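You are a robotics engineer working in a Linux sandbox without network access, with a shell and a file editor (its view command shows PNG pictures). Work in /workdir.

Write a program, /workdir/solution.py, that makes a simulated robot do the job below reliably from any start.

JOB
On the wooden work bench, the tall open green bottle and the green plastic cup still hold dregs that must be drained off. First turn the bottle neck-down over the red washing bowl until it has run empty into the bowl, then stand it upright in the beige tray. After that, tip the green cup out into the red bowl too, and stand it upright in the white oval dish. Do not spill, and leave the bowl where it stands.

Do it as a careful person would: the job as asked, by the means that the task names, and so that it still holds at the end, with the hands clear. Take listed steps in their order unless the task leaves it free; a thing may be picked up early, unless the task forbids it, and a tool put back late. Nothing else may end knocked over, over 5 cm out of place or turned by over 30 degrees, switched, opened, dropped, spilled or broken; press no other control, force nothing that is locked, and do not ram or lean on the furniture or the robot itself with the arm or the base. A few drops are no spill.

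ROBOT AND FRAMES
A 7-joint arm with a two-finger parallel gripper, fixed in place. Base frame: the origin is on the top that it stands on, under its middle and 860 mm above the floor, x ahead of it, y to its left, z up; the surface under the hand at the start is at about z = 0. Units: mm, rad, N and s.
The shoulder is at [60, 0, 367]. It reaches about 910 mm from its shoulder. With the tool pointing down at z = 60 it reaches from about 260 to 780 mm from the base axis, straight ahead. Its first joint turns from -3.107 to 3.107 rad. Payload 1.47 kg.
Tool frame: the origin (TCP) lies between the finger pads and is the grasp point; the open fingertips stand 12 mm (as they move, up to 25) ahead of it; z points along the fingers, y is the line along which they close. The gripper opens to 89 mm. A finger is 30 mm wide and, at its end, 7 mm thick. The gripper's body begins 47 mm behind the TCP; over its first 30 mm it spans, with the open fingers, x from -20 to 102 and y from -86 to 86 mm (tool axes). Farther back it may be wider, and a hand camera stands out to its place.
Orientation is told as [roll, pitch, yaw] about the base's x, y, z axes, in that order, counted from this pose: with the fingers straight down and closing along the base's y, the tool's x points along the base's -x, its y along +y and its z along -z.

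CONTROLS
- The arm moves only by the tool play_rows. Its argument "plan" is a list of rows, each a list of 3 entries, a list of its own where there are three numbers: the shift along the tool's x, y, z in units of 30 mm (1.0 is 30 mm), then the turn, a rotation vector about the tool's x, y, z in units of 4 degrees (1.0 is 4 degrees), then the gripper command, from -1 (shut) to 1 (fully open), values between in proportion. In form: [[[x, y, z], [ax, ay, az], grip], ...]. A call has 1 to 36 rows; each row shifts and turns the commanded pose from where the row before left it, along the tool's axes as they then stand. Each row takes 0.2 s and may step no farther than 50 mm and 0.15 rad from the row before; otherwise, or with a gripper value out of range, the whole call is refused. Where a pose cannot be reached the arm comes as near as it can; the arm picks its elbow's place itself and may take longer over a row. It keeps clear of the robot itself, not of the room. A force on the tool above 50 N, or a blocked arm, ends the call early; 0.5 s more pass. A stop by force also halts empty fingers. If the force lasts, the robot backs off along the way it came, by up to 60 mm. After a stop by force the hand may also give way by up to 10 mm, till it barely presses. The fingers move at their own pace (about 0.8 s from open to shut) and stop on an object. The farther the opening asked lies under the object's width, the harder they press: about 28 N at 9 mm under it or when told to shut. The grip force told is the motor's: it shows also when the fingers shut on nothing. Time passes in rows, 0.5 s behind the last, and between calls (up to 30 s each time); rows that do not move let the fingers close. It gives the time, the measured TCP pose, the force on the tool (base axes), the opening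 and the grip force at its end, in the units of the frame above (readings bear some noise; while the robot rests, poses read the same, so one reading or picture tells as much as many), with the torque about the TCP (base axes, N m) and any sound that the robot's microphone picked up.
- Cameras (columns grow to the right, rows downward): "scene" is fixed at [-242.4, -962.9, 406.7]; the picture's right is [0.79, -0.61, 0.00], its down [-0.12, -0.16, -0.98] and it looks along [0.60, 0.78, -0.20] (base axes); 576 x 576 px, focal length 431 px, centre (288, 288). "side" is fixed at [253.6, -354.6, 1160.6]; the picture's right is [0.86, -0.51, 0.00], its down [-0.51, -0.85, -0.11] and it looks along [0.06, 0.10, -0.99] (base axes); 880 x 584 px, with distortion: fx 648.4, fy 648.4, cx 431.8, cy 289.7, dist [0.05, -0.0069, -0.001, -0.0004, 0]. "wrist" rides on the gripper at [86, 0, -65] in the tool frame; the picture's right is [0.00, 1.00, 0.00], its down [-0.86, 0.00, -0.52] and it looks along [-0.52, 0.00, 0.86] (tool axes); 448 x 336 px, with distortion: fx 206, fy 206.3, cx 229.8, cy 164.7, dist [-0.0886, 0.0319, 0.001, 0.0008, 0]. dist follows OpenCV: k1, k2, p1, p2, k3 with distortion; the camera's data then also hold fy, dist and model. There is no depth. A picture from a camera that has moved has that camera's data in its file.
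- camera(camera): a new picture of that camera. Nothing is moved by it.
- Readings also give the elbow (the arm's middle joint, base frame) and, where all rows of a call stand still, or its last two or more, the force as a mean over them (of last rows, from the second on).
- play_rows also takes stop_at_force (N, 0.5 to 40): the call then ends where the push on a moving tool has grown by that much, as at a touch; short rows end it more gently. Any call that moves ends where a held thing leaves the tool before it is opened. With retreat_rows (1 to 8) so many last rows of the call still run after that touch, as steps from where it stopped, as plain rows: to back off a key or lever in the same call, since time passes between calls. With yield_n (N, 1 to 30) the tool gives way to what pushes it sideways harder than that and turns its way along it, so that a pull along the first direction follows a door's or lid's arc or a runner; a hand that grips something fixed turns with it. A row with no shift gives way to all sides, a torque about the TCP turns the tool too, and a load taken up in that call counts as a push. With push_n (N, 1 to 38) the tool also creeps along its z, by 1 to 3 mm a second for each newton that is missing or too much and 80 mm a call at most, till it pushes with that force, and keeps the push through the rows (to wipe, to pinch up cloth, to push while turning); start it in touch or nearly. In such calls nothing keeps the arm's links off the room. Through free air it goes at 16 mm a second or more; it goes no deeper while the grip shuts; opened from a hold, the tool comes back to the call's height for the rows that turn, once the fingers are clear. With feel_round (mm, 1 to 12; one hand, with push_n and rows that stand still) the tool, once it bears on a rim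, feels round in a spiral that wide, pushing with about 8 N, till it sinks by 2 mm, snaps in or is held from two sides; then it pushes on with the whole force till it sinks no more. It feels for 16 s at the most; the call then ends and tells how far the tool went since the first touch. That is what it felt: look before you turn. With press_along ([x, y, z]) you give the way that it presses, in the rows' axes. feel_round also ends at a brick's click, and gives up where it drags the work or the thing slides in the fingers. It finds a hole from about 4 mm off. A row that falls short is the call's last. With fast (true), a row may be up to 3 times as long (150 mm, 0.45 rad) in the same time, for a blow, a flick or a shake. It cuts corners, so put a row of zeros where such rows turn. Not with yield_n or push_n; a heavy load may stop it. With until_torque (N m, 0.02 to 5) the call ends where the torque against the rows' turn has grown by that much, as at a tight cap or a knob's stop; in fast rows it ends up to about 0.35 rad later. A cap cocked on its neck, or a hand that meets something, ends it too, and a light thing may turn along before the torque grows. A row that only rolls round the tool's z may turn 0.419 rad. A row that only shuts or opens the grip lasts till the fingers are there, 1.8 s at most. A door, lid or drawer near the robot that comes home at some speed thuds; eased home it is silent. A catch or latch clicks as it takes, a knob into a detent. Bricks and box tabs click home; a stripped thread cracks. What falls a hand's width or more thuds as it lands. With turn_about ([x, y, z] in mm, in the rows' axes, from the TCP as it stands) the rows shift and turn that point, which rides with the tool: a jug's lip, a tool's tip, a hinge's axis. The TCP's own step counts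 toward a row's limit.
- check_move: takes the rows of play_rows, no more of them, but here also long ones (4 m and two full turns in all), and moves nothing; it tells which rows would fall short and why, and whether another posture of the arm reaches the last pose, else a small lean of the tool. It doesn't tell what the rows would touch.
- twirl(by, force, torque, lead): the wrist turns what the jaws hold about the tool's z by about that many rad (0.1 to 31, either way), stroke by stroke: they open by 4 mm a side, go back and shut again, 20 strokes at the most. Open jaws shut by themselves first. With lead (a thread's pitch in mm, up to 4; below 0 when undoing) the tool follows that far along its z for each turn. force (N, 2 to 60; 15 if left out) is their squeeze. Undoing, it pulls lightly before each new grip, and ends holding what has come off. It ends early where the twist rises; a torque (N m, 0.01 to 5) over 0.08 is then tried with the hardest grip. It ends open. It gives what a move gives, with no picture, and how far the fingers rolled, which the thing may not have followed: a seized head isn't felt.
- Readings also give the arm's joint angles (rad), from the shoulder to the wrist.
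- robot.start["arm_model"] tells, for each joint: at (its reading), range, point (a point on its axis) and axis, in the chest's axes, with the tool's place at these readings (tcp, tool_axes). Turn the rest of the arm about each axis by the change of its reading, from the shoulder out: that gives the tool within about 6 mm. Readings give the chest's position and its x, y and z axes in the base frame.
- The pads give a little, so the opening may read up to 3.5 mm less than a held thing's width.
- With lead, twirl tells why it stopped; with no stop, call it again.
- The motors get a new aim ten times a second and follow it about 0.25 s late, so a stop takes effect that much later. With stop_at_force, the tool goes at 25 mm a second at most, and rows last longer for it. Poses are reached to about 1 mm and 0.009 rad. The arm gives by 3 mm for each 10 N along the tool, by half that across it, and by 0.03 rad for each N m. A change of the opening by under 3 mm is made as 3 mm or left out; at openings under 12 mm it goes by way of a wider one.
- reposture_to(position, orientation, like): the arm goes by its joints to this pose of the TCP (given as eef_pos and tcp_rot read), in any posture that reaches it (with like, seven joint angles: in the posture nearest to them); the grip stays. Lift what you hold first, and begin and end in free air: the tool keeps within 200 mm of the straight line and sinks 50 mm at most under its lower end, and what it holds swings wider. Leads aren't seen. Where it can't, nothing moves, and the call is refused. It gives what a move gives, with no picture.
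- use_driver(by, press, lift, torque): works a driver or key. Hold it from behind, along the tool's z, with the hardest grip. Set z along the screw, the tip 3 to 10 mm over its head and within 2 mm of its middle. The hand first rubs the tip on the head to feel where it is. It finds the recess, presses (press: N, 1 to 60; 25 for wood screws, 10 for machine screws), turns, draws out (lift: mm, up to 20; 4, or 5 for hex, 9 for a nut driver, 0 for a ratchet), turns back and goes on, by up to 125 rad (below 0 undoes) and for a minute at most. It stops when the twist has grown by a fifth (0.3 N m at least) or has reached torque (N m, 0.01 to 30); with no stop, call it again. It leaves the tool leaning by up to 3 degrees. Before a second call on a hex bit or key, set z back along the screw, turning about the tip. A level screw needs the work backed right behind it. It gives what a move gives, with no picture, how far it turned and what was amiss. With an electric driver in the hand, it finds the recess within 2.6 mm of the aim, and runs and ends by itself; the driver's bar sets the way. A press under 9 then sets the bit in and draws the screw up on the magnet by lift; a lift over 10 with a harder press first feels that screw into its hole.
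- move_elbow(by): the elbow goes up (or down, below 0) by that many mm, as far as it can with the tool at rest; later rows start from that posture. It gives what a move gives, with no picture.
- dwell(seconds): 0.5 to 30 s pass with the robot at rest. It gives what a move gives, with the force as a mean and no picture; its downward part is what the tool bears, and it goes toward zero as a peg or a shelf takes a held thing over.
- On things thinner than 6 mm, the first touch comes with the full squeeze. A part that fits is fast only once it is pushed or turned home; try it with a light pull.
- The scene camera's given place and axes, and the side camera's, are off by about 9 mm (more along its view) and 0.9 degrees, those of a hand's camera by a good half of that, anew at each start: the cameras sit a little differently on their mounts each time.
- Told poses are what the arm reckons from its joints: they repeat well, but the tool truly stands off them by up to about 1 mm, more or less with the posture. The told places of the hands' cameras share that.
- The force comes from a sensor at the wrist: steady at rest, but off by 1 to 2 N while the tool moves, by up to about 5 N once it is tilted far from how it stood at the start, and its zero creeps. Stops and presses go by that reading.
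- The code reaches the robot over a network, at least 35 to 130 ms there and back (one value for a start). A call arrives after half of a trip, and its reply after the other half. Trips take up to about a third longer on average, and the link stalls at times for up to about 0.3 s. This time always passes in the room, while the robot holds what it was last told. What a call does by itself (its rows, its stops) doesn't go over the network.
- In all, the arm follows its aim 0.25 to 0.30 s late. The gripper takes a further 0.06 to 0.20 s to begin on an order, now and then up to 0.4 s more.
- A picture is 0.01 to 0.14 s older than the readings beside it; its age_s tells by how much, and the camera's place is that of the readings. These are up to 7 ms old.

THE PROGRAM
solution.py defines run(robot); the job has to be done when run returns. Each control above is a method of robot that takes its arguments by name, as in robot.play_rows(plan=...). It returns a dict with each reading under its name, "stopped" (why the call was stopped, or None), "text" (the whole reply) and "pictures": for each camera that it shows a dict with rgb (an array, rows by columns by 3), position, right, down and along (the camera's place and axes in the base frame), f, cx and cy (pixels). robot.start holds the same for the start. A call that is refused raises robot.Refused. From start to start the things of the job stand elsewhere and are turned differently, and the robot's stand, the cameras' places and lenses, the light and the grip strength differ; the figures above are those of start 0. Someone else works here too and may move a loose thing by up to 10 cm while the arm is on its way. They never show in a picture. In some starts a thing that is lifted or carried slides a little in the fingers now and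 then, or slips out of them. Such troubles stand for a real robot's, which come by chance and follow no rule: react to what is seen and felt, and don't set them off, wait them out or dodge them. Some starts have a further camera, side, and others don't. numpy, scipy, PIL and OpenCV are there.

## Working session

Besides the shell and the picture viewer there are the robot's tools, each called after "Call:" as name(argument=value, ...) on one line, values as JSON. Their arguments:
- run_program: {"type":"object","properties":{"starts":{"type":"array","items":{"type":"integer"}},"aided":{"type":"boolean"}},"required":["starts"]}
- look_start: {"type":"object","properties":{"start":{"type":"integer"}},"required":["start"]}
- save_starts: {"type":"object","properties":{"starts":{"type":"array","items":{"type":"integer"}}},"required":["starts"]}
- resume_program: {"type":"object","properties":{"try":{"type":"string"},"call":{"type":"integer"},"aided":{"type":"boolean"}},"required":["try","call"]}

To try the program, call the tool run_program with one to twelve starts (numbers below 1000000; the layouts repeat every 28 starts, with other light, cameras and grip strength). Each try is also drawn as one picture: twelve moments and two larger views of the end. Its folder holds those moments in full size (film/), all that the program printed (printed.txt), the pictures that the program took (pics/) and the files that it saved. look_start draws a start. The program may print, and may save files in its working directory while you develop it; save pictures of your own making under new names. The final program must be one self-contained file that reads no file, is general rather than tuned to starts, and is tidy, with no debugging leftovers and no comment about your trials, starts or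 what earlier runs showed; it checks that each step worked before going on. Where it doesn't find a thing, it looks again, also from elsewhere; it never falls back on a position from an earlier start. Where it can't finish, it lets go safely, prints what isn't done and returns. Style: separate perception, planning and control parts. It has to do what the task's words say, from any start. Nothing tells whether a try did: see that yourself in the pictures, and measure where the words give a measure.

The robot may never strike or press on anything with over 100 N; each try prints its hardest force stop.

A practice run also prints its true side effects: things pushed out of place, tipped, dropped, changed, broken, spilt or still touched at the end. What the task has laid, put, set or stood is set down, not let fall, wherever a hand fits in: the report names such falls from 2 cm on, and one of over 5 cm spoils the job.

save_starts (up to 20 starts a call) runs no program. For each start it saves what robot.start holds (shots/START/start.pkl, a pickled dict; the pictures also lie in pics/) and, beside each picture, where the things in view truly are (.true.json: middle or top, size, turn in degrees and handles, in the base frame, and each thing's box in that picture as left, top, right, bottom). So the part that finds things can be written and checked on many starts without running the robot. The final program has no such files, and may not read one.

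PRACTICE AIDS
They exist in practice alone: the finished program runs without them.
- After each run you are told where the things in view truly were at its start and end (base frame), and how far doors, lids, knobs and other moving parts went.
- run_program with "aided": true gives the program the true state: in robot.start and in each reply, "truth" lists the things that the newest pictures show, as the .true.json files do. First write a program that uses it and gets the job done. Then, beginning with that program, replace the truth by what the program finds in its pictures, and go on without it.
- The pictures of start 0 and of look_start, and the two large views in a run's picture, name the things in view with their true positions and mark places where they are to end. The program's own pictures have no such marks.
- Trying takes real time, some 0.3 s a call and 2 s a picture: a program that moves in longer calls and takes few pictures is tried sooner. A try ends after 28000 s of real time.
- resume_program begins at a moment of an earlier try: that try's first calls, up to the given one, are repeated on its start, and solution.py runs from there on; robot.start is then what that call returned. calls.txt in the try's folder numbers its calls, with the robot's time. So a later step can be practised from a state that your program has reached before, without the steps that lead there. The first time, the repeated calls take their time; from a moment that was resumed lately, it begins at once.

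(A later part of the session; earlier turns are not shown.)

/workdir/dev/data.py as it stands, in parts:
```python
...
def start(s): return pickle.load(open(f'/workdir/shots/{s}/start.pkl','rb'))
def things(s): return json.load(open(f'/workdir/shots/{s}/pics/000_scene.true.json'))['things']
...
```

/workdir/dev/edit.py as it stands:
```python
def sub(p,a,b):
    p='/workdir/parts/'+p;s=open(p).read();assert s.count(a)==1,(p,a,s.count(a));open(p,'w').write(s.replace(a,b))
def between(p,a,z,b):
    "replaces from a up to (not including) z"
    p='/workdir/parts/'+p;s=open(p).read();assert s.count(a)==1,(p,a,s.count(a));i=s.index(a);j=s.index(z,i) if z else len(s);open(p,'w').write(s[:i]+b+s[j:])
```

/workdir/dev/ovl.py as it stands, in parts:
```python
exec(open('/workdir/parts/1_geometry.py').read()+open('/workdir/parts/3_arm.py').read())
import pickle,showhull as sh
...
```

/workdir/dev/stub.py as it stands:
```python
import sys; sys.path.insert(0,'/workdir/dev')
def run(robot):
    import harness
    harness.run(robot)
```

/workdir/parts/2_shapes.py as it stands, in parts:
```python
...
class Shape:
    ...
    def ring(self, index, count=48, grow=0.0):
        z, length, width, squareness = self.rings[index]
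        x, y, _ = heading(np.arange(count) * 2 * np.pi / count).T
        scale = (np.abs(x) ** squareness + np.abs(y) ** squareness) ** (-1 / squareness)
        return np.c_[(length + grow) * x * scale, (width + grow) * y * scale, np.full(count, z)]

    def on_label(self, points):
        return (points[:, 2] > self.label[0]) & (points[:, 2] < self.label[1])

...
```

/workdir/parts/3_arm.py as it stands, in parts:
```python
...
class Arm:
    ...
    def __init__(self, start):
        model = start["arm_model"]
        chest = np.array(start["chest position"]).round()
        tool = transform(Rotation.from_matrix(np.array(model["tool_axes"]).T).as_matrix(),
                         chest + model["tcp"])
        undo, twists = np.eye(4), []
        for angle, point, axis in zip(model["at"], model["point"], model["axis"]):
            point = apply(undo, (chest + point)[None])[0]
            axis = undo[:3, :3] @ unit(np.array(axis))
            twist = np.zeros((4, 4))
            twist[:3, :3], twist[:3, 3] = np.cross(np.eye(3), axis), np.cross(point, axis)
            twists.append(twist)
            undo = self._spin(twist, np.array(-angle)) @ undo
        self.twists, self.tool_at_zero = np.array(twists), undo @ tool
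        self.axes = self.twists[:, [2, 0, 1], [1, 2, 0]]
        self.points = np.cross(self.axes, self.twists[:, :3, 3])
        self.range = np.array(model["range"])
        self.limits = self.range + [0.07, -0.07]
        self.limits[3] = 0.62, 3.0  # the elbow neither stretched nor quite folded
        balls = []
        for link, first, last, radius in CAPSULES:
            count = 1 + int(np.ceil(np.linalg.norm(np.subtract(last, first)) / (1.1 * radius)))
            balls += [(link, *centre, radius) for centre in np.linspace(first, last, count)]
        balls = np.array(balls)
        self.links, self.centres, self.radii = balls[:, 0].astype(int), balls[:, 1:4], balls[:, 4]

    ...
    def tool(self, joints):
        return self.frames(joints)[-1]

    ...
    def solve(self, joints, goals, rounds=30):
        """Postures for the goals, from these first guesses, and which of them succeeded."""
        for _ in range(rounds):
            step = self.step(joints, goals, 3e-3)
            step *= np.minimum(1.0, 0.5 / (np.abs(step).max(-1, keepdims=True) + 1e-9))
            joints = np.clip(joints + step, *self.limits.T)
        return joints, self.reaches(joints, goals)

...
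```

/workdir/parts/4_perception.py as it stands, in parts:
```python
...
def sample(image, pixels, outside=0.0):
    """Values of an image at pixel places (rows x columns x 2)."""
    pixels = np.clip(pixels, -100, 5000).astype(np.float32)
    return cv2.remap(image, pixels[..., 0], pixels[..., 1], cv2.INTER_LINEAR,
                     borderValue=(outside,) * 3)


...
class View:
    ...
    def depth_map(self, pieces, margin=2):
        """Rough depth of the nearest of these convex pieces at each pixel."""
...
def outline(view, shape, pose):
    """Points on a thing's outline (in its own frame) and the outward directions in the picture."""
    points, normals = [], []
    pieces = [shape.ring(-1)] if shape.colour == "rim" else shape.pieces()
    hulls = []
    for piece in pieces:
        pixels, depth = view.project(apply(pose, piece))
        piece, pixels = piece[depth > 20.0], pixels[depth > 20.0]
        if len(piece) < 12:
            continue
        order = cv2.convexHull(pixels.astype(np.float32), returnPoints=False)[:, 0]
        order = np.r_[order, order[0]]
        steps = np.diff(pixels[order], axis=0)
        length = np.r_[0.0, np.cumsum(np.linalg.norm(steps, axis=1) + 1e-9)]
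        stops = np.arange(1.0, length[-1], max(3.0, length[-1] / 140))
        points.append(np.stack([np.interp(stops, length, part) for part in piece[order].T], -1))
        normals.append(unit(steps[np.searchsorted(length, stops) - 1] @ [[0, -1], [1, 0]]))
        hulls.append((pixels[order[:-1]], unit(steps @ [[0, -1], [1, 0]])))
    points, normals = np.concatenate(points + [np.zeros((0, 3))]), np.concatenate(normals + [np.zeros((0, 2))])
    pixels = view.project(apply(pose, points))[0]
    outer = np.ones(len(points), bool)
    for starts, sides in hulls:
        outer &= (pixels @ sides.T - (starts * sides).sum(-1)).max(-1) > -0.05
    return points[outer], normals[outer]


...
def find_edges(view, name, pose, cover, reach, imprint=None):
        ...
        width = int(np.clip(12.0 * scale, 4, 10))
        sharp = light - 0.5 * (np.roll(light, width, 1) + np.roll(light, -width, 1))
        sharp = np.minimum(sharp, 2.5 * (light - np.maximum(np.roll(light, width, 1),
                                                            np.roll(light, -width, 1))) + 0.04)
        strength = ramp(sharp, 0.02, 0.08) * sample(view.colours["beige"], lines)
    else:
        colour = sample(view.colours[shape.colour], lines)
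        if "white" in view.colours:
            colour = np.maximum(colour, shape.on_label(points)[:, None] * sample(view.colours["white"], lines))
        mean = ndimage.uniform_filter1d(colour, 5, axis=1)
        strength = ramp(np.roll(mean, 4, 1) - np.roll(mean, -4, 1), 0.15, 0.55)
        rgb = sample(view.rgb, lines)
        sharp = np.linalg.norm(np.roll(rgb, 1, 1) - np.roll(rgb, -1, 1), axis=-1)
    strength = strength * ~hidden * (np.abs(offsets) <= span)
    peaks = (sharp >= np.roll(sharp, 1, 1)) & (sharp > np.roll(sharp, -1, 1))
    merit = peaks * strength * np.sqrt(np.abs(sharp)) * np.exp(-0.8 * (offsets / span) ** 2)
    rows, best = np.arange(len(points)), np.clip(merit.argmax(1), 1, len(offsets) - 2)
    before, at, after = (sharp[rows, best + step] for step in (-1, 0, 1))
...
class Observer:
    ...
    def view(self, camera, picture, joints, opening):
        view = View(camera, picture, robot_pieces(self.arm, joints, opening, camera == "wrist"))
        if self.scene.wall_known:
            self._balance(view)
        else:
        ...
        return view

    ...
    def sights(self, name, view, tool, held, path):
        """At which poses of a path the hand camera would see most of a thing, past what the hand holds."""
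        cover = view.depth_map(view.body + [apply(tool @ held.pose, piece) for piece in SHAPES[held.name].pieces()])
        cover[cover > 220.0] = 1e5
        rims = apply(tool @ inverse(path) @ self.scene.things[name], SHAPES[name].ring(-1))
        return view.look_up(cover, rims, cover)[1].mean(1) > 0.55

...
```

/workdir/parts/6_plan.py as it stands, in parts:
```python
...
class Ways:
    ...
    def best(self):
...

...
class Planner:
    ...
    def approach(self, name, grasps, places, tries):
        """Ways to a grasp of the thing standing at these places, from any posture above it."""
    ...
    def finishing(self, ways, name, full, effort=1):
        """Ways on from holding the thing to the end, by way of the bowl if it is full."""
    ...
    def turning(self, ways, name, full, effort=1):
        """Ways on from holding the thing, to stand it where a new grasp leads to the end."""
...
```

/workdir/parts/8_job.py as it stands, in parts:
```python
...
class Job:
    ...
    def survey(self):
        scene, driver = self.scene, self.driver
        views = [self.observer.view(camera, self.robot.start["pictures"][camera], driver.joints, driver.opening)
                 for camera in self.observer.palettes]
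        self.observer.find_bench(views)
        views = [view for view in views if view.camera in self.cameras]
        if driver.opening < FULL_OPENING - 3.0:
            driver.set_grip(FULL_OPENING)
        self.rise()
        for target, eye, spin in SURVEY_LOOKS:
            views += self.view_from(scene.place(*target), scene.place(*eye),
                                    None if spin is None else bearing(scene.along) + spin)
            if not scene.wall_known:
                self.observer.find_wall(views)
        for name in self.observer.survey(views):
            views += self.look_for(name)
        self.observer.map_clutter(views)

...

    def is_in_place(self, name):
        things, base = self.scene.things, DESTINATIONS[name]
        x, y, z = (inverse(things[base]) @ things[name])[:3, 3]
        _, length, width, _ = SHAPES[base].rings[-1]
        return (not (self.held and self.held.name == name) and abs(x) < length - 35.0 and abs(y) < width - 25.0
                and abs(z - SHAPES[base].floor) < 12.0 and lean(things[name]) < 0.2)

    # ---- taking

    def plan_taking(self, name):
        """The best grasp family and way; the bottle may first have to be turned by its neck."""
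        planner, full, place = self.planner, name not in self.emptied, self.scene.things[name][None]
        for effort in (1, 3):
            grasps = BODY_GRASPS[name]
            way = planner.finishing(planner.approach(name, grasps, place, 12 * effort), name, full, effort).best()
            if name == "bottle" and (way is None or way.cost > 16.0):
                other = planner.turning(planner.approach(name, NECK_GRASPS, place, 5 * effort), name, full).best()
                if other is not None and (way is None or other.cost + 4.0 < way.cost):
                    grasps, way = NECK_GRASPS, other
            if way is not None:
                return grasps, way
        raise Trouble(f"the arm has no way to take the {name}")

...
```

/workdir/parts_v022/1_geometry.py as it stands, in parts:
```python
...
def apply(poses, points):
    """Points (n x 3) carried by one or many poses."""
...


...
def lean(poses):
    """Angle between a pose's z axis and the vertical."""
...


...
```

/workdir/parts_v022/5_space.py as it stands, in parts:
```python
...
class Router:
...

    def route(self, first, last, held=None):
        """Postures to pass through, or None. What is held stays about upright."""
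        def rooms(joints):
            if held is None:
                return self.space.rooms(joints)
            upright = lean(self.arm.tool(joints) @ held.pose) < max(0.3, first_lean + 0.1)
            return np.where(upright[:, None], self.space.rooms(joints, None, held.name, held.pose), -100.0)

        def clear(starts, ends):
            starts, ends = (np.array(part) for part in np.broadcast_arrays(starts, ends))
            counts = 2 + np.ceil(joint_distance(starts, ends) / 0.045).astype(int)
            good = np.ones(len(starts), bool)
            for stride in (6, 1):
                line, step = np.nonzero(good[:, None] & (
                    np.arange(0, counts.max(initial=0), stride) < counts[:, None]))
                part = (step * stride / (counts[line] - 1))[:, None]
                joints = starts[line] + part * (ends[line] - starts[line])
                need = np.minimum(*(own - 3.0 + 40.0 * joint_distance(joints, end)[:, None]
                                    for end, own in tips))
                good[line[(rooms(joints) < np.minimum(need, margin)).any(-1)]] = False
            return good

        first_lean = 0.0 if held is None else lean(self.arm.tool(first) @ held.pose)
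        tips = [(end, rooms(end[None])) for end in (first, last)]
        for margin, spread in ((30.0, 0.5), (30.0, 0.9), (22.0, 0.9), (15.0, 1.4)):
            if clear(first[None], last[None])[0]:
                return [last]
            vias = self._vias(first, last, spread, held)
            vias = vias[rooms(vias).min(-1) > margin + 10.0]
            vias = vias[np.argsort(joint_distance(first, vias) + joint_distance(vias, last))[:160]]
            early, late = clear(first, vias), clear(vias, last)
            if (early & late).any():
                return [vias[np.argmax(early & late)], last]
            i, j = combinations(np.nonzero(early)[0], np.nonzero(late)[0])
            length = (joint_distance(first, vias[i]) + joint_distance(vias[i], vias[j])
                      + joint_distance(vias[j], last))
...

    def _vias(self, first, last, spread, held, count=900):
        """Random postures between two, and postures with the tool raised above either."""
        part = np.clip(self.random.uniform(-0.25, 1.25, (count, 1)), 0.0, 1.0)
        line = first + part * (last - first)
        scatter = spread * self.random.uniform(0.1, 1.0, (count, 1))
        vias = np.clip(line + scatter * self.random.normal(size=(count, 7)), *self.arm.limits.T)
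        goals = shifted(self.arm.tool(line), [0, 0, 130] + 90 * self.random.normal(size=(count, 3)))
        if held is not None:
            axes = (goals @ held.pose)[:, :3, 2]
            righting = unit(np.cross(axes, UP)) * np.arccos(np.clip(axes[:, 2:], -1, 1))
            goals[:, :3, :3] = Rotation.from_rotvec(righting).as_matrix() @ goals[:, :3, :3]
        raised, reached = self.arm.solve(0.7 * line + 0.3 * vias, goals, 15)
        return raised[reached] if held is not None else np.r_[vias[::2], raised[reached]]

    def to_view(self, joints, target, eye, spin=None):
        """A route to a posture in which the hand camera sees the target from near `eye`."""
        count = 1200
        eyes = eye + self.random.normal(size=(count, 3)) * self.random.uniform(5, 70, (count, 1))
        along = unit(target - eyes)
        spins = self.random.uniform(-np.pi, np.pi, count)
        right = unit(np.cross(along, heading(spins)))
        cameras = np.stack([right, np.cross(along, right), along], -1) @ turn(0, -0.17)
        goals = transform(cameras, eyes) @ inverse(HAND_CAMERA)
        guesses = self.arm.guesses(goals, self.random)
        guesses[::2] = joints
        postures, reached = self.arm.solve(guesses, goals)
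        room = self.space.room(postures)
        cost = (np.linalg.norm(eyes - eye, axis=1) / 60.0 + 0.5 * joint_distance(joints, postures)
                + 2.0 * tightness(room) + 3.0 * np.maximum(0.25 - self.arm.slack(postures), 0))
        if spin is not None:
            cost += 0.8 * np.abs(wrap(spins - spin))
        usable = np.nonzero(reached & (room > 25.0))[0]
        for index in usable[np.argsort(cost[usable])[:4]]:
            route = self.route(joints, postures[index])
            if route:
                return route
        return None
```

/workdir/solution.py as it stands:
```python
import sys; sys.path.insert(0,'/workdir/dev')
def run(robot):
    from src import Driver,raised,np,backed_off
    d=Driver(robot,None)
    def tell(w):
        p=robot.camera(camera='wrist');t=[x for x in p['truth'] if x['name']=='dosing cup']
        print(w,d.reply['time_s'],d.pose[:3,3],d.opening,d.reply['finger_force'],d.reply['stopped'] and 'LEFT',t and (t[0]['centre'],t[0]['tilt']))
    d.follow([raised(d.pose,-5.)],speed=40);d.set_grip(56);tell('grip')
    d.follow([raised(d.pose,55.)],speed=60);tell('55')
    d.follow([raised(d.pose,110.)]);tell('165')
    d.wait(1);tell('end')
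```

```bash
cd /workdir/dev; python3 - <<'E'
from edit import *
between('5_space.py','    def route(self','        def clear(','''    def route(self, first, last):
        """Postures to pass through with the empty hand, or None."""
        rooms = self.space.rooms

''')
sub('5_space.py','''        first_lean = 0.0 if held is None else lean(self.arm.tool(first) @ held.pose)
''','')
sub('5_space.py','self._vias(first, last, spread, held)','self._vias(first, last, spread)')
sub('5_space.py','def _vias(self, first, last, spread, held, count=900):','def _vias(self, first, last, spread, count=900):')
between('5_space.py','        if held is not None:\n            axes','    def to_view(','''        higher, reached = self.arm.solve(0.7 * line + 0.3 * vias, goals, 15)
        return np.r_[vias[::2], higher[reached]]

''')
sub('3_arm.py','''        self.range = np.array(model["range"])
        self.limits = self.range + [0.07, -0.07]''','''        self.limits = np.array(model["range"]) + [0.07, -0.07]''')
sub('4_perception.py','''    points, normals = [], []
    pieces = [shape.ring(-1)] if shape.colour == "rim" else shape.pieces()
    hulls = []
''','''    points, normals, hulls = [np.zeros((0, 3))], [np.zeros((0, 2))], []
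    pieces = [shape.ring(-1)] if shape.colour == "rim" else shape.pieces()
''')
sub('4_perception.py','''np.concatenate(points + [np.zeros((0, 3))]), np.concatenate(normals + [np.zeros((0, 2))])''','np.concatenate(points), np.concatenate(normals)')
sub('4_perception.py','''            colour = np.maximum(colour, shape.on_label(points)[:, None] * sample(view.colours["white"], lines))
''','''            label = shape.on_label(points)[:, None] * sample(view.colours["white"], lines)
            colour = np.maximum(colour, label)
''')
sub('4_perception.py','''        cover = view.depth_map(view.body + [apply(tool @ held.pose, piece) for piece in SHAPES[held.name].pieces()])
''','''        carried = [apply(tool @ held.pose, piece) for piece in SHAPES[held.name].pieces()]
        cover = view.depth_map(view.body + carried)
''')
sub('8_job.py','''        views = [self.observer.view(camera, self.robot.start["pictures"][camera], driver.joints, driver.opening)
                 for camera in self.observer.palettes]''','''        pictures = self.robot.start["pictures"]
        views = [self.observer.view(camera, pictures[camera], driver.joints, driver.opening)
                 for camera in self.observer.palettes]''')
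between('8_job.py','''        return (not (self.held and self.held.name == name)''','    # ---- taking','''        inside = abs(x) < length - 35.0 and abs(y) < width - 25.0 and abs(z - SHAPES[base].floor) < 12.0
        return inside and lean(things[name]) < 0.2 and not (self.held and self.held.name == name)

''')
between('8_job.py','''            way = planner.finishing(planner.approach(name, grasps, place, 12''','''                if other is not None''','''            ways = planner.approach(name, grasps, place, 12 * effort)
            way = planner.finishing(ways, name, full, effort).best()
            if name == "bottle" and (way is None or way.cost > 16.0):
                ways = planner.approach(name, NECK_GRASPS, place, 5 * effort)
                other = planner.turning(ways, name, full).best()
''')
E
cat > build.py <<'E'
import glob,ast,re,collections
s='\n\n\n'.join(open(f).read().strip('\n') for f in sorted(glob.glob('/workdir/parts/*.py')))+'\n'
open('/workdir/solution.py','w').write(s)
t=ast.parse(s);words=collections.Counter(re.findall(r'\w+',s))
for n in ast.walk(t):
    names=[n.name] if isinstance(n,(ast.FunctionDef,ast.ClassDef)) else [n.id] if isinstance(n,ast.Name) and isinstance(n.ctx,ast.Store) else [n.attr] if isinstance(n,ast.Attribute) and isinstance(n.ctx,ast.Store) else [n.arg] if isinstance(n,ast.arg) else []
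    for k in names:
        if words[k]<2: print('unused',k,n.lineno)
for i,l in enumerate(s.split('\n'),1):
    if len(l)>110 or l!=l.rstrip(): print('line',i,len(l))
print(len(s.split('\n')),'lines')
E
python3 build.py; python3 -m pyflakes ../solution.py 2>&1 | head; cd ..; python3 -c "import solution"; rm -rf __pycache__
```

```text
unused __len__ 1191
1832 lines
python3.13: No module named pyflakes
```

Call:
run_program(starts=[1008,1009,1010,1011,1012,1013,1014,1015,1016,1017,1018,1019], aided=false)

```text
start 1008: the program ran to its end; ended at 250 s after 153 calls; force stops 0; side effects: none; picture: runs/026_start1008/film.png
truly, at the start (base frame, mm): toilet cleaner bottle middle [620.0, -551.0, 132.0], turned -99.0 degrees; washing bowl middle [549.0, -345.0, 40.0], turned -45.0 degrees; welcome tray middle [347.0, -134.0, 18.0], turned -30.0 degrees; dosing cup middle [367.0, -494.0, 35.0], turned -146.0 degrees; soap dish middle [92.0, -199.0, 26.0], turned 0.0 degrees
truly, at the end (base frame, mm): toilet cleaner bottle middle [344.0, -135.0, 136.0], turned -110.0 degrees; washing bowl middle [549.0, -345.0, 40.0], turned -45.0 degrees; welcome tray middle [347.0, -134.0, 18.0], turned -30.0 degrees; dosing cup middle [93.0, -199.0, 68.0], turned -78.0 degrees; soap dish middle [92.0, -199.0, 26.0], turned 0.0 degrees; tap aerator middle [212.0, -28.0, 6.0], turned -45.0 degrees; reading glasses middle [141.0, 71.0, 7.0], turned -37.0 degrees; descaler tablet middle [251.0, 53.0, 6.0], turned -45.0 degrees; bench batteries drawer middle [70.0, -65.0, -140.0], slid to 0.0 (shut 0.0, open 370.0); descaler tablet middle [293.0, 32.0, 6.0], turned 5.0 degrees
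truly, parts that move: electric toothbrush on button slides from 0 (shut) to 3 (open) mm: -0 at the start, -0 to -0 on the way, -0 at the end; battery tester test button slides from 0 (shut) to 3 (open) mm: -0 at the start, -0 to -0 on the way, -0 at the end; label printer switch turns from 0 (shut) to 14 (open) degrees: -0 at the start, -0 to -0 on the way, -0 at the end; battery charger charge button slides from 0 (shut) to 3 (open) mm: -0 at the start, -0 to -0 on the way, -0 at the end; ultraviolet steriliser start button slides from 0 (shut) to 3 (open) mm: -0 at the start, -0 to -0 on the way, -0 at the end; ultraviolet steriliser lid turns from 0 (shut) to 105 (open) degrees: -0 at the start, -0 to -0 on the way, -0 at the end; ultrasonic cleaner start button slides from 0 (shut) to 3 (open) mm: -0 at the start, -0 to -0 on the way, -0 at the end; bench batteries drawer slides from 0 (shut) to 370 (open) mm: 0 at the start, 0 to 0 on the way, 0 at the end

start 1009: the program ran to its end; ended at 186 s after 121 calls; force stops 0; side effects: none; picture: runs/026_start1009/film.png
truly, at the start (base frame, mm): toilet cleaner bottle middle [212.0, 252.0, 132.0], turned 136.0 degrees; washing bowl middle [375.0, 108.0, 40.0], turned 33.0 degrees; welcome tray middle [556.0, 283.0, 18.0], turned 123.0 degrees; dosing cup middle [452.0, 483.0, 35.0], turned 177.0 degrees; soap dish middle [585.0, 575.0, 26.0], turned -179.0 degrees; white toothbrush head middle [274.0, -34.0, 185.0], turned -135.0 degrees; guest shower gel bottle middle [560.0, -165.0, 509.0], turned -138.0 degrees; guest shower gel bottle middle [587.0, -137.0, 509.0], turned -139.0 degrees; guest conditioner bottle middle [507.0, -219.0, 509.0], turned -129.0 degrees; guest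 shower gel bottle middle [617.0, -107.0, 509.0], turned -132.0 degrees; guest conditioner bottle middle [480.0, -248.0, 509.0], turned -133.0 degrees; guest shower gel cap middle [560.0, -165.0, 544.0], turned -138.0 degrees; guest shower gel cap middle [587.0, -137.0, 544.0], turned -139.0 degrees; guest conditioner cap middle [507.0, -219.0, 544.0], turned -129.0 degrees; guest shower gel cap middle [617.0, -107.0, 544.0], turned -132.0 degrees; guest conditioner cap middle [480.0, -248.0, 544.0], turned -133.0 degrees
truly, at the end (base frame, mm): toilet cleaner bottle middle [556.0, 283.0, 136.0], turned 150.0 degrees; washing bowl middle [375.0, 108.0, 40.0], turned 33.0 degrees; welcome tray middle [556.0, 283.0, 18.0], turned 123.0 degrees; dosing cup middle [583.0, 576.0, 69.0], turned -172.0 degrees; soap dish middle [585.0, 575.0, 26.0], turned -180.0 degrees; tap aerator middle [714.0, 460.0, 6.0], turned -135.0 degrees; reading glasses middle [813.0, 531.0, 7.0], turned -127.0 degrees; descaler tablet middle [795.0, 421.0, 6.0], turned -135.0 degrees; descaler tablet middle [774.0, 378.0, 6.0], turned -85.0 degrees; bench batteries drawer middle [678.0, 602.0, -140.0], slid to 0.0 (shut 0.0, open 370.0)
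truly, parts that move: electric toothbrush on button slides from 0 (shut) to 3 (open) mm: -0 at the start, -0 to -0 on the way, -0 at the end; battery tester test button slides from 0 (shut) to 3 (open) mm: -0 at the start, -0 to -0 on the way, -0 at the end; battery charger charge button slides from 0 (shut) to 3 (open) mm: -0 at the start, -0 to -0 on the way, -0 at the end; label printer switch turns from 0 (shut) to 14 (open) degrees: -0 at the start, -0 to -0 on the way, -0 at the end; ultraviolet steriliser start button slides from 0 (shut) to 3 (open) mm: -0 at the start, -0 to -0 on the way, -0 at the end; ultraviolet steriliser lid turns from 0 (shut) to 105 (open) degrees: -0 at the start, -0 to -0 on the way, -0 at the end; ultrasonic cleaner start button slides from 0 (shut) to 3 (open) mm: -0 at the start, -0 to -0 on the way, -0 at the end; bench batteries drawer slides from 0 (shut) to 370 (open) mm: 0 at the start, 0 to 0 on the way, 0 at the end

start 1010: the program ran to its end; ended at 182 s after 119 calls; force stops 0; side effects: none; picture: runs/026_start1010/film.png
truly, at the start (base frame, mm): toilet cleaner bottle middle [488.0, 453.0, 132.0], turned -123.0 degrees; washing bowl middle [368.0, 594.0, 40.0], turned 45.0 degrees; welcome tray middle [151.0, 402.0, 18.0], turned 45.0 degrees; dosing cup middle [298.0, 313.0, 35.0], turned 13.0 degrees; soap dish middle [236.0, 130.0, 26.0], turned -102.0 degrees
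truly, at the end (base frame, mm): toilet cleaner bottle middle [151.0, 406.0, 136.0], turned -49.0 degrees; washing bowl middle [368.0, 594.0, 40.0], turned 45.0 degrees; welcome tray middle [151.0, 402.0, 18.0], turned 44.0 degrees; dosing cup middle [236.0, 129.0, 69.0], turned 24.0 degrees; soap dish middle [236.0, 130.0, 26.0], turned -102.0 degrees; tap aerator middle [28.0, 283.0, 6.0], turned 45.0 degrees; bench batteries drawer middle [65.0, 140.0, -140.0], slid to 0.0 (shut 0.0, open 370.0); reading glasses middle [-71.0, 212.0, 7.0], turned 53.0 degrees
truly, parts that move: electric toothbrush on button slides from 0 (shut) to 3 (open) mm: -0 at the start, -0 to -0 on the way, -0 at the end; battery tester test button slides from 0 (shut) to 3 (open) mm: -0 at the start, -0 to -0 on the way, -0 at the end; battery charger charge button slides from 0 (shut) to 3 (open) mm: -0 at the start, -0 to -0 on the way, -0 at the end; ultraviolet steriliser start button slides from 0 (shut) to 3 (open) mm: -0 at the start, -0 to -0 on the way, -0 at the end; ultraviolet steriliser lid turns from 0 (shut) to 105 (open) degrees: -0 at the start, -0 to -0 on the way, -0 at the end; ultrasonic cleaner start button slides from 0 (shut) to 3 (open) mm: -0 at the start, -0 to -0 on the way, -0 at the end; bench batteries drawer slides from 0 (shut) to 370 (open) mm: 0 at the start, 0 to 0 on the way, 0 at the end; bench candles drawer slides from 0 (shut) to 370 (open) mm: 0 at the start, 0 to 0 on the way, 0 at the end

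start 1011: the program ran to its end; ended at 182 s after 115 calls; force stops 0; side effects: none; picture: runs/026_start1011/film.png
truly, at the start (base frame, mm): toilet cleaner bottle middle [232.0, 264.0, 132.0], turned 15.0 degrees; washing bowl middle [410.0, 184.0, 40.0], turned -135.0 degrees; welcome tray middle [666.0, 380.0, 18.0], turned -55.0 degrees; dosing cup middle [332.0, 350.0, 35.0], turned -140.0 degrees; soap dish middle [496.0, 553.0, 26.0], turned 164.0 degrees; white toothbrush head middle [310.0, 2.0, 185.0], turned -135.0 degrees
truly, at the end (base frame, mm): toilet cleaner bottle middle [667.0, 382.0, 136.0], turned 145.0 degrees; washing bowl middle [410.0, 184.0, 40.0], turned -135.0 degrees; welcome tray middle [666.0, 380.0, 18.0], turned -55.0 degrees; dosing cup middle [497.0, 553.0, 69.0], turned -83.0 degrees; soap dish middle [496.0, 553.0, 26.0], turned 164.0 degrees; tap aerator middle [750.0, 495.0, 6.0], turned -135.0 degrees
truly, parts that move: electric toothbrush on button slides from 0 (shut) to 3 (open) mm: -0 at the start, -0 to -0 on the way, -0 at the end; battery tester test button slides from 0 (shut) to 3 (open) mm: -0 at the start, -0 to -0 on the way, -0 at the end; battery charger charge button slides from 0 (shut) to 3 (open) mm: -0 at the start, -0 to -0 on the way, -0 at the end; ultraviolet steriliser start button slides from 0 (shut) to 3 (open) mm: -0 at the start, -0 to -0 on the way, -0 at the end; ultraviolet steriliser lid turns from 0 (shut) to 105 (open) degrees: -0 at the start, -0 to -0 on the way, -0 at the end; ultrasonic cleaner start button slides from 0 (shut) to 3 (open) mm: -0 at the start, -0 to -0 on the way, -0 at the end; bench batteries drawer slides from 0 (shut) to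 370 (open) mm: 0 at the start, 0 to 0 on the way, 0 at the end

start 1012: the program ran to its end; ended at 219 s after 147 calls; force stops 0; side effects: none; picture: runs/026_start1012/film.png
truly, at the start (base frame, mm): toilet cleaner bottle middle [255.0, -180.0, 132.0], turned -75.0 degrees; washing bowl middle [176.0, -422.0, 40.0], turned -133.0 degrees; welcome tray middle [342.0, -629.0, 18.0], turned 60.0 degrees; dosing cup middle [402.0, -321.0, 35.0], turned 177.0 degrees; soap dish middle [648.0, -605.0, 26.0], turned -34.0 degrees; white toothbrush head middle [2.0, -310.0, 185.0], turned 135.0 degrees
truly, at the end (base frame, mm): toilet cleaner bottle middle [357.0, -616.0, 136.0], turned 32.0 degrees; washing bowl middle [176.0, -422.0, 40.0], turned -133.0 degrees; welcome tray middle [342.0, -629.0, 18.0], turned 60.0 degrees; dosing cup middle [649.0, -607.0, 69.0], turned -105.0 degrees; soap dish middle [647.0, -606.0, 26.0], turned -34.0 degrees; tap aerator middle [495.0, -750.0, 6.0], turned 135.0 degrees; reading glasses middle [566.0, -849.0, 7.0], turned 143.0 degrees; descaler tablet middle [456.0, -831.0, 6.0], turned 135.0 degrees; descaler tablet middle [414.0, -810.0, 6.0], turned -175.0 degrees; bench batteries drawer middle [637.0, -713.0, -140.0], slid to 0.0 (shut 0.0, open 370.0)
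truly, parts that move: electric toothbrush on button slides from 0 (shut) to 3 (open) mm: -0 at the start, -0 to -0 on the way, -0 at the end; battery tester test button slides from 0 (shut) to 3 (open) mm: -0 at the start, -0 to -0 on the way, -0 at the end; battery charger charge button slides from 0 (shut) to 3 (open) mm: -0 at the start, -0 to -0 on the way, -0 at the end; ultraviolet steriliser start button slides from 0 (shut) to 3 (open) mm: -0 at the start, -0 to -0 on the way, -0 at the end; ultraviolet steriliser lid turns from 0 (shut) to 105 (open) degrees: -0 at the start, -0 to -0 on the way, -0 at the end; ultrasonic cleaner start button slides from 0 (shut) to 3 (open) mm: -0 at the start, -0 to -0 on the way, -0 at the end; bench batteries drawer slides from 0 (shut) to 370 (open) mm: 0 at the start, 0 to 0 on the way, 0 at the end; bench candles drawer slides from 0 (shut) to 370 (open) mm: 0 at the start, 0 to 0 on the way, 0 at the end

start 1013: the program ran to its end; ended at 186 s after 121 calls; force stops 0; side effects: none; picture: runs/026_start1013/film.png
truly, at the start (base frame, mm): toilet cleaner bottle middle [163.0, 281.0, 132.0], turned -33.0 degrees; washing bowl middle [364.0, 175.0, 40.0], turned -132.0 degrees; welcome tray middle [643.0, 308.0, 18.0], turned 42.0 degrees; dosing cup middle [327.0, 432.0, 35.0], turned 155.0 degrees; soap dish middle [546.0, 648.0, 26.0], turned -61.0 degrees; white toothbrush head middle [310.0, 2.0, 185.0], turned -135.0 degrees; guest shower gel bottle middle [595.0, -130.0, 509.0], turned -138.0 degrees; guest shower gel bottle middle [623.0, -101.0, 509.0], turned -139.0 degrees; electric toothbrush on button middle [301.0, 10.0, 115.0], slid to -0.0 (shut 0.0, open 3.0);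 guest shower gel bottle middle [653.0, -72.0, 509.0], turned -132.0 degrees; guest conditioner bottle middle [543.0, -184.0, 509.0], turned -129.0 degrees; guest shower gel cap middle [595.0, -130.0, 544.0], turned -138.0 degrees; guest shower gel cap middle [623.0, -101.0, 544.0], turned -139.0 degrees; guest shower gel cap middle [653.0, -72.0, 544.0], turned -132.0 degrees; guest conditioner cap middle [543.0, -184.0, 544.0], turned -129.0 degrees; guest conditioner bottle middle [515.0, -213.0, 509.0], turned -133.0 degrees
truly, at the end (base frame, mm): toilet cleaner bottle middle [643.0, 307.0, 136.0], turned -48.0 degrees; washing bowl middle [364.0, 175.0, 40.0], turned -132.0 degrees; welcome tray middle [643.0, 308.0, 18.0], turned 42.0 degrees; dosing cup middle [545.0, 647.0, 69.0], turned -122.0 degrees; soap dish middle [545.0, 648.0, 26.0], turned -61.0 degrees; tap aerator middle [749.0, 495.0, 6.0], turned -135.0 degrees; reading glasses middle [848.0, 566.0, 7.0], turned -127.0 degrees; bench batteries drawer middle [713.0, 638.0, -140.0], slid to 0.0 (shut 0.0, open 370.0); descaler tablet middle [831.0, 456.0, 6.0], turned -135.0 degrees; descaler tablet middle [810.0, 414.0, 6.0], turned -85.0 degrees
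truly, parts that move: electric toothbrush on button slides from 0 (shut) to 3 (open) mm: -0 at the start, -0 to -0 on the way, -0 at the end; battery tester test button slides from 0 (shut) to 3 (open) mm: -0 at the start, -0 to -0 on the way, -0 at the end; battery charger charge button slides from 0 (shut) to 3 (open) mm: -0 at the start, -0 to -0 on the way, -0 at the end; ultraviolet steriliser start button slides from 0 (shut) to 3 (open) mm: -0 at the start, -0 to -0 on the way, -0 at the end; ultraviolet steriliser lid turns from 0 (shut) to 105 (open) degrees: -0 at the start, -0 to -0 on the way, -0 at the end; ultrasonic cleaner start button slides from 0 (shut) to 3 (open) mm: -0 at the start, -0 to -0 on the way, -0 at the end; bench batteries drawer slides from 0 (shut) to 370 (open) mm: 0 at the start, 0 to 0 on the way, 0 at the end; bench candles drawer slides from 0 (shut) to 370 (open) mm: 0 at the start, 0 to 0 on the way, 0 at the end

start 1014: the program ran to its end; ended at 187 s after 118 calls; force stops 0; side effects: none; picture: runs/026_start1014/film.png
truly, at the start (base frame, mm): toilet cleaner bottle middle [383.0, 89.0, 132.0], turned -86.0 degrees; washing bowl middle [398.0, -169.0, 40.0], turned 103.0 degrees; welcome tray middle [682.0, -219.0, 18.0], turned 34.0 degrees; dosing cup middle [528.0, 104.0, 35.0], turned -177.0 degrees; soap dish middle [723.0, 25.0, 26.0], turned -5.0 degrees; white toothbrush head middle [220.0, -218.0, 185.0], turned -180.0 degrees; guest conditioner bottle middle [254.0, -514.0, 509.0], turned -174.0 degrees; guest shower gel bottle middle [329.0, -513.0, 509.0], turned 177.0 degrees; guest conditioner bottle middle [213.0, -515.0, 509.0], turned -178.0 degrees; guest shower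 gel bottle middle [369.0, -512.0, 509.0], turned 176.0 degrees; guest conditioner cap middle [254.0, -514.0, 544.0], turned -174.0 degrees; guest shower gel cap middle [329.0, -513.0, 544.0], turned 177.0 degrees; guest conditioner cap middle [213.0, -515.0, 544.0], turned -178.0 degrees; electric toothbrush on button middle [220.0, -206.0, 115.0], slid to -0.0 (shut 0.0, open 3.0); guest shower gel cap middle [369.0, -512.0, 544.0], turned 176.0 degrees; guest shower gel bottle middle [411.0, -512.0, 509.0], turned -177.0 degrees
truly, at the end (base frame, mm): toilet cleaner bottle middle [683.0, -217.0, 136.0], turned -81.0 degrees; washing bowl middle [398.0, -169.0, 40.0], turned 102.0 degrees; welcome tray middle [682.0, -219.0, 18.0], turned 34.0 degrees; dosing cup middle [723.0, 25.0, 69.0], turned -171.0 degrees; soap dish middle [723.0, 25.0, 26.0], turned -5.0 degrees; tap aerator middle [880.0, -180.0, 6.0], turned 180.0 degrees
truly, parts that move: electric toothbrush on button slides from 0 (shut) to 3 (open) mm: -0 at the start, -0 to -0 on the way, -0 at the end; battery tester test button slides from 0 (shut) to 3 (open) mm: -0 at the start, -0 to -0 on the way, -0 at the end; battery charger charge button slides from 0 (shut) to 3 (open) mm: -0 at the start, -0 to -0 on the way, -0 at the end; ultraviolet steriliser start button slides from 0 (shut) to 3 (open) mm: -0 at the start, -0 to -0 on the way, -0 at the end; ultraviolet steriliser lid turns from 0 (shut) to 105 (open) degrees: -0 at the start, -0 to -0 on the way, -0 at the end; ultrasonic cleaner start button slides from 0 (shut) to 3 (open) mm: -0 at the start, -0 to -0 on the way, -0 at the end; bench batteries drawer slides from 0 (shut) to 370 (open) mm: 0 at the start, 0 to 0 on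 the way, 0 at the end; bench candles drawer slides from 0 (shut) to 370 (open) mm: 0 at the start, 0 to 0 on the way, 0 at the end

start 1015: the program ran to its end; ended at 186 s after 118 calls; force stops 0; side effects: none; picture: runs/026_start1015/film.png
truly, at the start (base frame, mm): toilet cleaner bottle middle [197.0, 284.0, 132.0], turned -134.0 degrees; washing bowl middle [436.0, 173.0, 40.0], turned -135.0 degrees; welcome tray middle [666.0, 335.0, 18.0], turned 39.0 degrees; dosing cup middle [401.0, 428.0, 35.0], turned 172.0 degrees; soap dish middle [631.0, 602.0, 26.0], turned -115.0 degrees; white toothbrush head middle [310.0, 2.0, 185.0], turned -135.0 degrees; electric toothbrush on button middle [301.0, 10.0, 115.0], slid to -0.0 (shut 0.0, open 3.0); guest shower gel bottle middle [595.0, -130.0, 509.0], turned -138.0 degrees; guest shower gel bottle middle [623.0, -101.0, 509.0], turned -139.0 degrees; guest conditioner bottle middle [543.0, -184.0, 509.0], turned -129.0 degrees; guest shower gel bottle middle [653.0, -72.0, 509.0], turned -132.0 degrees; electric toothbrush middle [311.0, 0.0, 86.0], turned -135.0 degrees; guest shower gel cap middle [595.0, -130.0, 544.0], turned -138.0 degrees; guest shower gel cap middle [623.0, -101.0, 544.0], turned -139.0 degrees; guest conditioner bottle middle [515.0, -213.0, 509.0], turned -133.0 degrees; guest conditioner cap middle [543.0, -184.0, 544.0], turned -129.0 degrees
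truly, at the end (base frame, mm): toilet cleaner bottle middle [665.0, 335.0, 136.0], turned -47.0 degrees; washing bowl middle [436.0, 173.0, 40.0], turned -135.0 degrees; welcome tray middle [666.0, 335.0, 18.0], turned 39.0 degrees; dosing cup middle [631.0, 602.0, 68.0], turned -126.0 degrees; soap dish middle [631.0, 602.0, 26.0], turned -115.0 degrees; tap aerator middle [750.0, 495.0, 6.0], turned -135.0 degrees; reading glasses middle [849.0, 566.0, 7.0], turned -127.0 degrees; descaler tablet middle [831.0, 456.0, 6.0], turned -135.0 degrees; descaler tablet middle [810.0, 414.0, 6.0], turned -85.0 degrees; bench batteries drawer middle [713.0, 637.0, -140.0], slid to 0.0 (shut 0.0, open 370.0); ultrasonic cleaner start button middle [962.0, 424.0, 109.0], slid to -0.0 (shut 0.0, open 3.0); ultraviolet steriliser start button middle [738.0, 209.0, 46.0], slid to -0.0 (shut 0.0, open 3.0); bangle middle [948.0, 665.0, 5.0], turned -135.0 degrees
truly, parts that move: electric toothbrush on button slides from 0 (shut) to 3 (open) mm: -0 at the start, -0 to -0 on the way, -0 at the end; battery tester test button slides from 0 (shut) to 3 (open) mm: -0 at the start, -0 to -0 on the way, -0 at the end; battery charger charge button slides from 0 (shut) to 3 (open) mm: -0 at the start, -0 to -0 on the way, -0 at the end; ultraviolet steriliser start button slides from 0 (shut) to 3 (open) mm: -0 at the start, -0 to -0 on the way, -0 at the end; ultraviolet steriliser lid turns from 0 (shut) to 105 (open) degrees: -0 at the start, -0 to -0 on the way, -0 at the end; ultrasonic cleaner start button slides from 0 (shut) to 3 (open) mm: -0 at the start, -0 to -0 on the way, -0 at the end; tape drawer slides from 0 (shut) to 110 (open) mm: 0 at the start, 0 to 0 on the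 way, 0 at the end; bench batteries drawer slides from 0 (shut) to 370 (open) mm: 0 at the start, 0 to 0 on the way, 0 at the end

start 1016: the program ran to its end; ended at 185 s after 120 calls; force stops 0; side effects: none; picture: runs/026_start1016/film.png
truly, at the start (base frame, mm): toilet cleaner bottle middle [274.0, 389.0, 132.0], turned 133.0 degrees; washing bowl middle [410.0, 184.0, 40.0], turned -135.0 degrees; welcome tray middle [638.0, 411.0, 18.0], turned 131.0 degrees; dosing cup middle [399.0, 494.0, 35.0], turned -160.0 degrees; soap dish middle [519.0, 591.0, 26.0], turned 139.0 degrees; white toothbrush head middle [310.0, 2.0, 185.0], turned -135.0 degrees
truly, at the end (base frame, mm): toilet cleaner bottle middle [639.0, 411.0, 136.0], turned 171.0 degrees; washing bowl middle [410.0, 184.0, 40.0], turned -135.0 degrees; welcome tray middle [638.0, 411.0, 18.0], turned 131.0 degrees; dosing cup middle [519.0, 592.0, 69.0], turned -96.0 degrees; soap dish middle [519.0, 591.0, 26.0], turned 139.0 degrees; tap aerator middle [749.0, 495.0, 6.0], turned -135.0 degrees; descaler tablet middle [810.0, 414.0, 6.0], turned -85.0 degrees; descaler tablet middle [831.0, 456.0, 6.0], turned -135.0 degrees; reading glasses middle [848.0, 566.0, 7.0], turned -127.0 degrees
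truly, parts that move: electric toothbrush on button slides from 0 (shut) to 3 (open) mm: -0 at the start, -0 to -0 on the way, -0 at the end; battery tester test button slides from 0 (shut) to 3 (open) mm: -0 at the start, -0 to -0 on the way, -0 at the end; battery charger charge button slides from 0 (shut) to 3 (open) mm: -0 at the start, -0 to -0 on the way, -0 at the end; ultraviolet steriliser start button slides from 0 (shut) to 3 (open) mm: -0 at the start, -0 to -0 on the way, -0 at the end; ultraviolet steriliser lid turns from 0 (shut) to 105 (open) degrees: -0 at the start, -0 to -0 on the way, -0 at the end; ultrasonic cleaner start button slides from 0 (shut) to 3 (open) mm: -0 at the start, -0 to -0 on the way, -0 at the end; bench batteries drawer slides from 0 (shut) to 370 (open) mm: 0 at the start, 0 to 0 on the way, 0 at the end

start 1017: the program ran to its end; ended at 170 s after 100 calls; force stops 0; side effects: dosing cup is still touched; picture: runs/026_start1017/film.png
truly, at the start (base frame, mm): toilet cleaner bottle middle [204.0, 216.0, 132.0], turned 45.0 degrees; washing bowl middle [410.0, 184.0, 40.0], turned -135.0 degrees; welcome tray middle [621.0, 373.0, 18.0], turned 56.0 degrees; dosing cup middle [373.0, 393.0, 35.0], turned 143.0 degrees; soap dish middle [472.0, 554.0, 26.0], turned 162.0 degrees; white toothbrush head middle [310.0, 2.0, 185.0], turned -135.0 degrees; electric toothbrush on button middle [301.0, 10.0, 115.0], slid to -0.0 (shut 0.0, open 3.0); electric toothbrush middle [311.0, 0.0, 86.0], turned -135.0 degrees; guest shampoo cap middle [212.0, -42.0, 74.0], turned -125.0 degrees
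truly, at the end (base frame, mm): toilet cleaner bottle middle [619.0, 374.0, 136.0], turned 160.0 degrees; washing bowl middle [410.0, 184.0, 40.0], turned -135.0 degrees; welcome tray middle [621.0, 373.0, 18.0], turned 56.0 degrees; dosing cup middle [474.0, 554.0, 131.0], turned 167.0 degrees; soap dish middle [472.0, 554.0, 26.0], turned 162.0 degrees; tap aerator middle [749.0, 495.0, 6.0], turned -135.0 degrees; bench batteries drawer middle [713.0, 638.0, -140.0], slid to 0.0 (shut 0.0, open 370.0); descaler tablet middle [810.0, 414.0, 6.0], turned -85.0 degrees; descaler tablet middle [831.0, 456.0, 6.0], turned -135.0 degrees; reading glasses middle [848.0, 566.0, 7.0], turned -127.0 degrees; ultraviolet steriliser start button middle [738.0, 209.0, 46.0], slid to -0.0 (shut 0.0, open 3.0)
truly, parts that move: electric toothbrush on button slides from 0 (shut) to 3 (open) mm: -0 at the start, -0 to -0 on the way, -0 at the end; battery tester test button slides from 0 (shut) to 3 (open) mm: -0 at the start, -0 to -0 on the way, -0 at the end; battery charger charge button slides from 0 (shut) to 3 (open) mm: -0 at the start, -0 to -0 on the way, -0 at the end; ultraviolet steriliser start button slides from 0 (shut) to 3 (open) mm: -0 at the start, -0 to -0 on the way, -0 at the end; ultraviolet steriliser lid turns from 0 (shut) to 105 (open) degrees: -0 at the start, -0 to -0 on the way, -0 at the end; ultrasonic cleaner start button slides from 0 (shut) to 3 (open) mm: -0 at the start, -0 to -0 on the way, -0 at the end; bench batteries drawer slides from 0 (shut) to 370 (open) mm: 0 at the start, 0 to 0 on the way, 0 at the end
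Stopped: the arm has no way to go on with the cup.
Could not let go safely: the arm has no way to go on with the cup.
Not done: stand the cup in the dish.

start 1018: the program ran to its end; ended at 174 s after 113 calls; force stops 0; side effects: none; picture: runs/026_start1018/film.png
truly, at the start (base frame, mm): toilet cleaner bottle middle [218.0, 249.0, 132.0], turned 37.0 degrees; washing bowl middle [453.0, 207.0, 40.0], turned 43.0 degrees; welcome tray middle [624.0, 429.0, 18.0], turned -42.0 degrees; dosing cup middle [279.0, 352.0, 35.0], turned 147.0 degrees; soap dish middle [460.0, 516.0, 26.0], turned -135.0 degrees; guest shower gel bottle middle [595.0, -130.0, 509.0], turned -138.0 degrees; guest shower gel bottle middle [623.0, -101.0, 509.0], turned -139.0 degrees; guest conditioner bottle middle [543.0, -184.0, 509.0], turned -129.0 degrees; guest shower gel bottle middle [653.0, -72.0, 509.0], turned -132.0 degrees; guest shower gel cap middle [595.0, -130.0, 544.0], turned -138.0 degrees; guest conditioner bottle middle [515.0, -213.0, 509.0], turned -133.0 degrees; guest shower gel cap middle [623.0, -101.0, 544.0], turned -139.0 degrees; white toothbrush head middle [310.0, 2.0, 185.0], turned -135.0 degrees; guest shower gel bottle middle [627.0, -160.0, 509.0], turned -139.0 degrees; guest shower gel cap middle [653.0, -72.0, 544.0], turned -132.0 degrees; guest shower gel bottle middle [654.0, -130.0, 509.0], turned -130.0 degrees
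truly, at the end (base frame, mm): toilet cleaner bottle middle [624.0, 429.0, 136.0], turned 151.0 degrees; washing bowl middle [453.0, 207.0, 40.0], turned 43.0 degrees; welcome tray middle [624.0, 429.0, 18.0], turned -42.0 degrees; dosing cup middle [458.0, 515.0, 69.0], turned -171.0 degrees; soap dish middle [460.0, 516.0, 26.0], turned -135.0 degrees; tap aerator middle [749.0, 495.0, 6.0], turned -135.0 degrees
truly, parts that move: electric toothbrush on button slides from 0 (shut) to 3 (open) mm: -0 at the start, -0 to -0 on the way, -0 at the end; battery tester test button slides from 0 (shut) to 3 (open) mm: -0 at the start, -0 to -0 on the way, -0 at the end; battery charger charge button slides from 0 (shut) to 3 (open) mm: -0 at the start, -0 to -0 on the way, -0 at the end; ultraviolet steriliser start button slides from 0 (shut) to 3 (open) mm: -0 at the start, -0 to -0 on the way, -0 at the end; ultraviolet steriliser lid turns from 0 (shut) to 105 (open) degrees: -0 at the start, -0 to -0 on the way, -0 at the end; ultrasonic cleaner start button slides from 0 (shut) to 3 (open) mm: -0 at the start, -0 to -0 on the way, -0 at the end; bench batteries drawer slides from 0 (shut) to 370 (open) mm: -0 at the start, -0 to -0 on the way, -0 at the end

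start 1019: the program ran to its end; ended at 234 s after 149 calls; force stops 0; side effects: none; picture: runs/026_start1019/film.png
truly, at the start (base frame, mm): toilet cleaner bottle middle [110.0, -175.0, 132.0], turned 74.0 degrees; washing bowl middle [147.0, -438.0, 40.0], turned 133.0 degrees; welcome tray middle [327.0, -619.0, 18.0], turned -146.0 degrees; dosing cup middle [413.0, -393.0, 35.0], turned 125.0 degrees; soap dish middle [518.0, -517.0, 26.0], turned 109.0 degrees; guest shampoo cap middle [-42.0, -212.0, 74.0], turned 145.0 degrees; guest shampoo bottle middle [-42.0, -212.0, 39.0], turned 145.0 degrees; guest shower gel cap middle [-106.0, -191.0, 74.0], turned 120.0 degrees; electric toothbrush on button middle [10.0, -301.0, 115.0], slid to -0.0 (shut 0.0, open 3.0); white toothbrush head middle [2.0, -310.0, 185.0], turned 135.0 degrees; guest shower gel bottle middle [-106.0, -191.0, 39.0], turned 120.0 degrees; electric toothbrush middle [0.0, -311.0, 86.0], turned 135.0 degrees
truly, at the end (base frame, mm): toilet cleaner bottle middle [330.0, -617.0, 136.0], turned 53.0 degrees; washing bowl middle [147.0, -438.0, 40.0], turned 133.0 degrees; welcome tray middle [327.0, -619.0, 18.0], turned -146.0 degrees; dosing cup middle [519.0, -519.0, 69.0], turned 116.0 degrees; soap dish middle [518.0, -517.0, 26.0], turned 109.0 degrees; tap aerator middle [495.0, -750.0, 6.0], turned 135.0 degrees; descaler tablet middle [414.0, -810.0, 6.0], turned -175.0 degrees; descaler tablet middle [456.0, -831.0, 6.0], turned 135.0 degrees; reading glasses middle [566.0, -849.0, 7.0], turned 143.0 degrees
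truly, parts that move: electric toothbrush on button slides from 0 (shut) to 3 (open) mm: -0 at the start, -0 to -0 on the way, -0 at the end; battery tester test button slides from 0 (shut) to 3 (open) mm: -0 at the start, -0 to -0 on the way, -0 at the end; battery charger charge button slides from 0 (shut) to 3 (open) mm: -0 at the start, -0 to -0 on the way, -0 at the end; ultraviolet steriliser start button slides from 0 (shut) to 3 (open) mm: -0 at the start, -0 to -0 on the way, -0 at the end; ultraviolet steriliser lid turns from 0 (shut) to 105 (open) degrees: -0 at the start, -0 to -0 on the way, -0 at the end; ultrasonic cleaner start button slides from 0 (shut) to 3 (open) mm: -0 at the start, -0 to -0 on the way, -0 at the end; bench batteries drawer slides from 0 (shut) to 370 (open) mm: 0 at the start, 0 to 0 on the way, 0 at the end
```

```bash
cd /workdir; cp solution.py dev/solution_v026.py; cp dev/stub.py solution.py; tail -12 runs/026_start1017/calls.txt
```

```text
89 147.8 s play_rows
90 150.9 s dwell
91 154.1 s dwell
92 157.2 s dwell
93 163.2 s play_rows
94 163.3 s camera
95 163.4 s camera
96 163.6 s camera
97 169.7 s play_rows
98 169.8 s camera
99 169.9 s camera
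100 170.1 s camera
```

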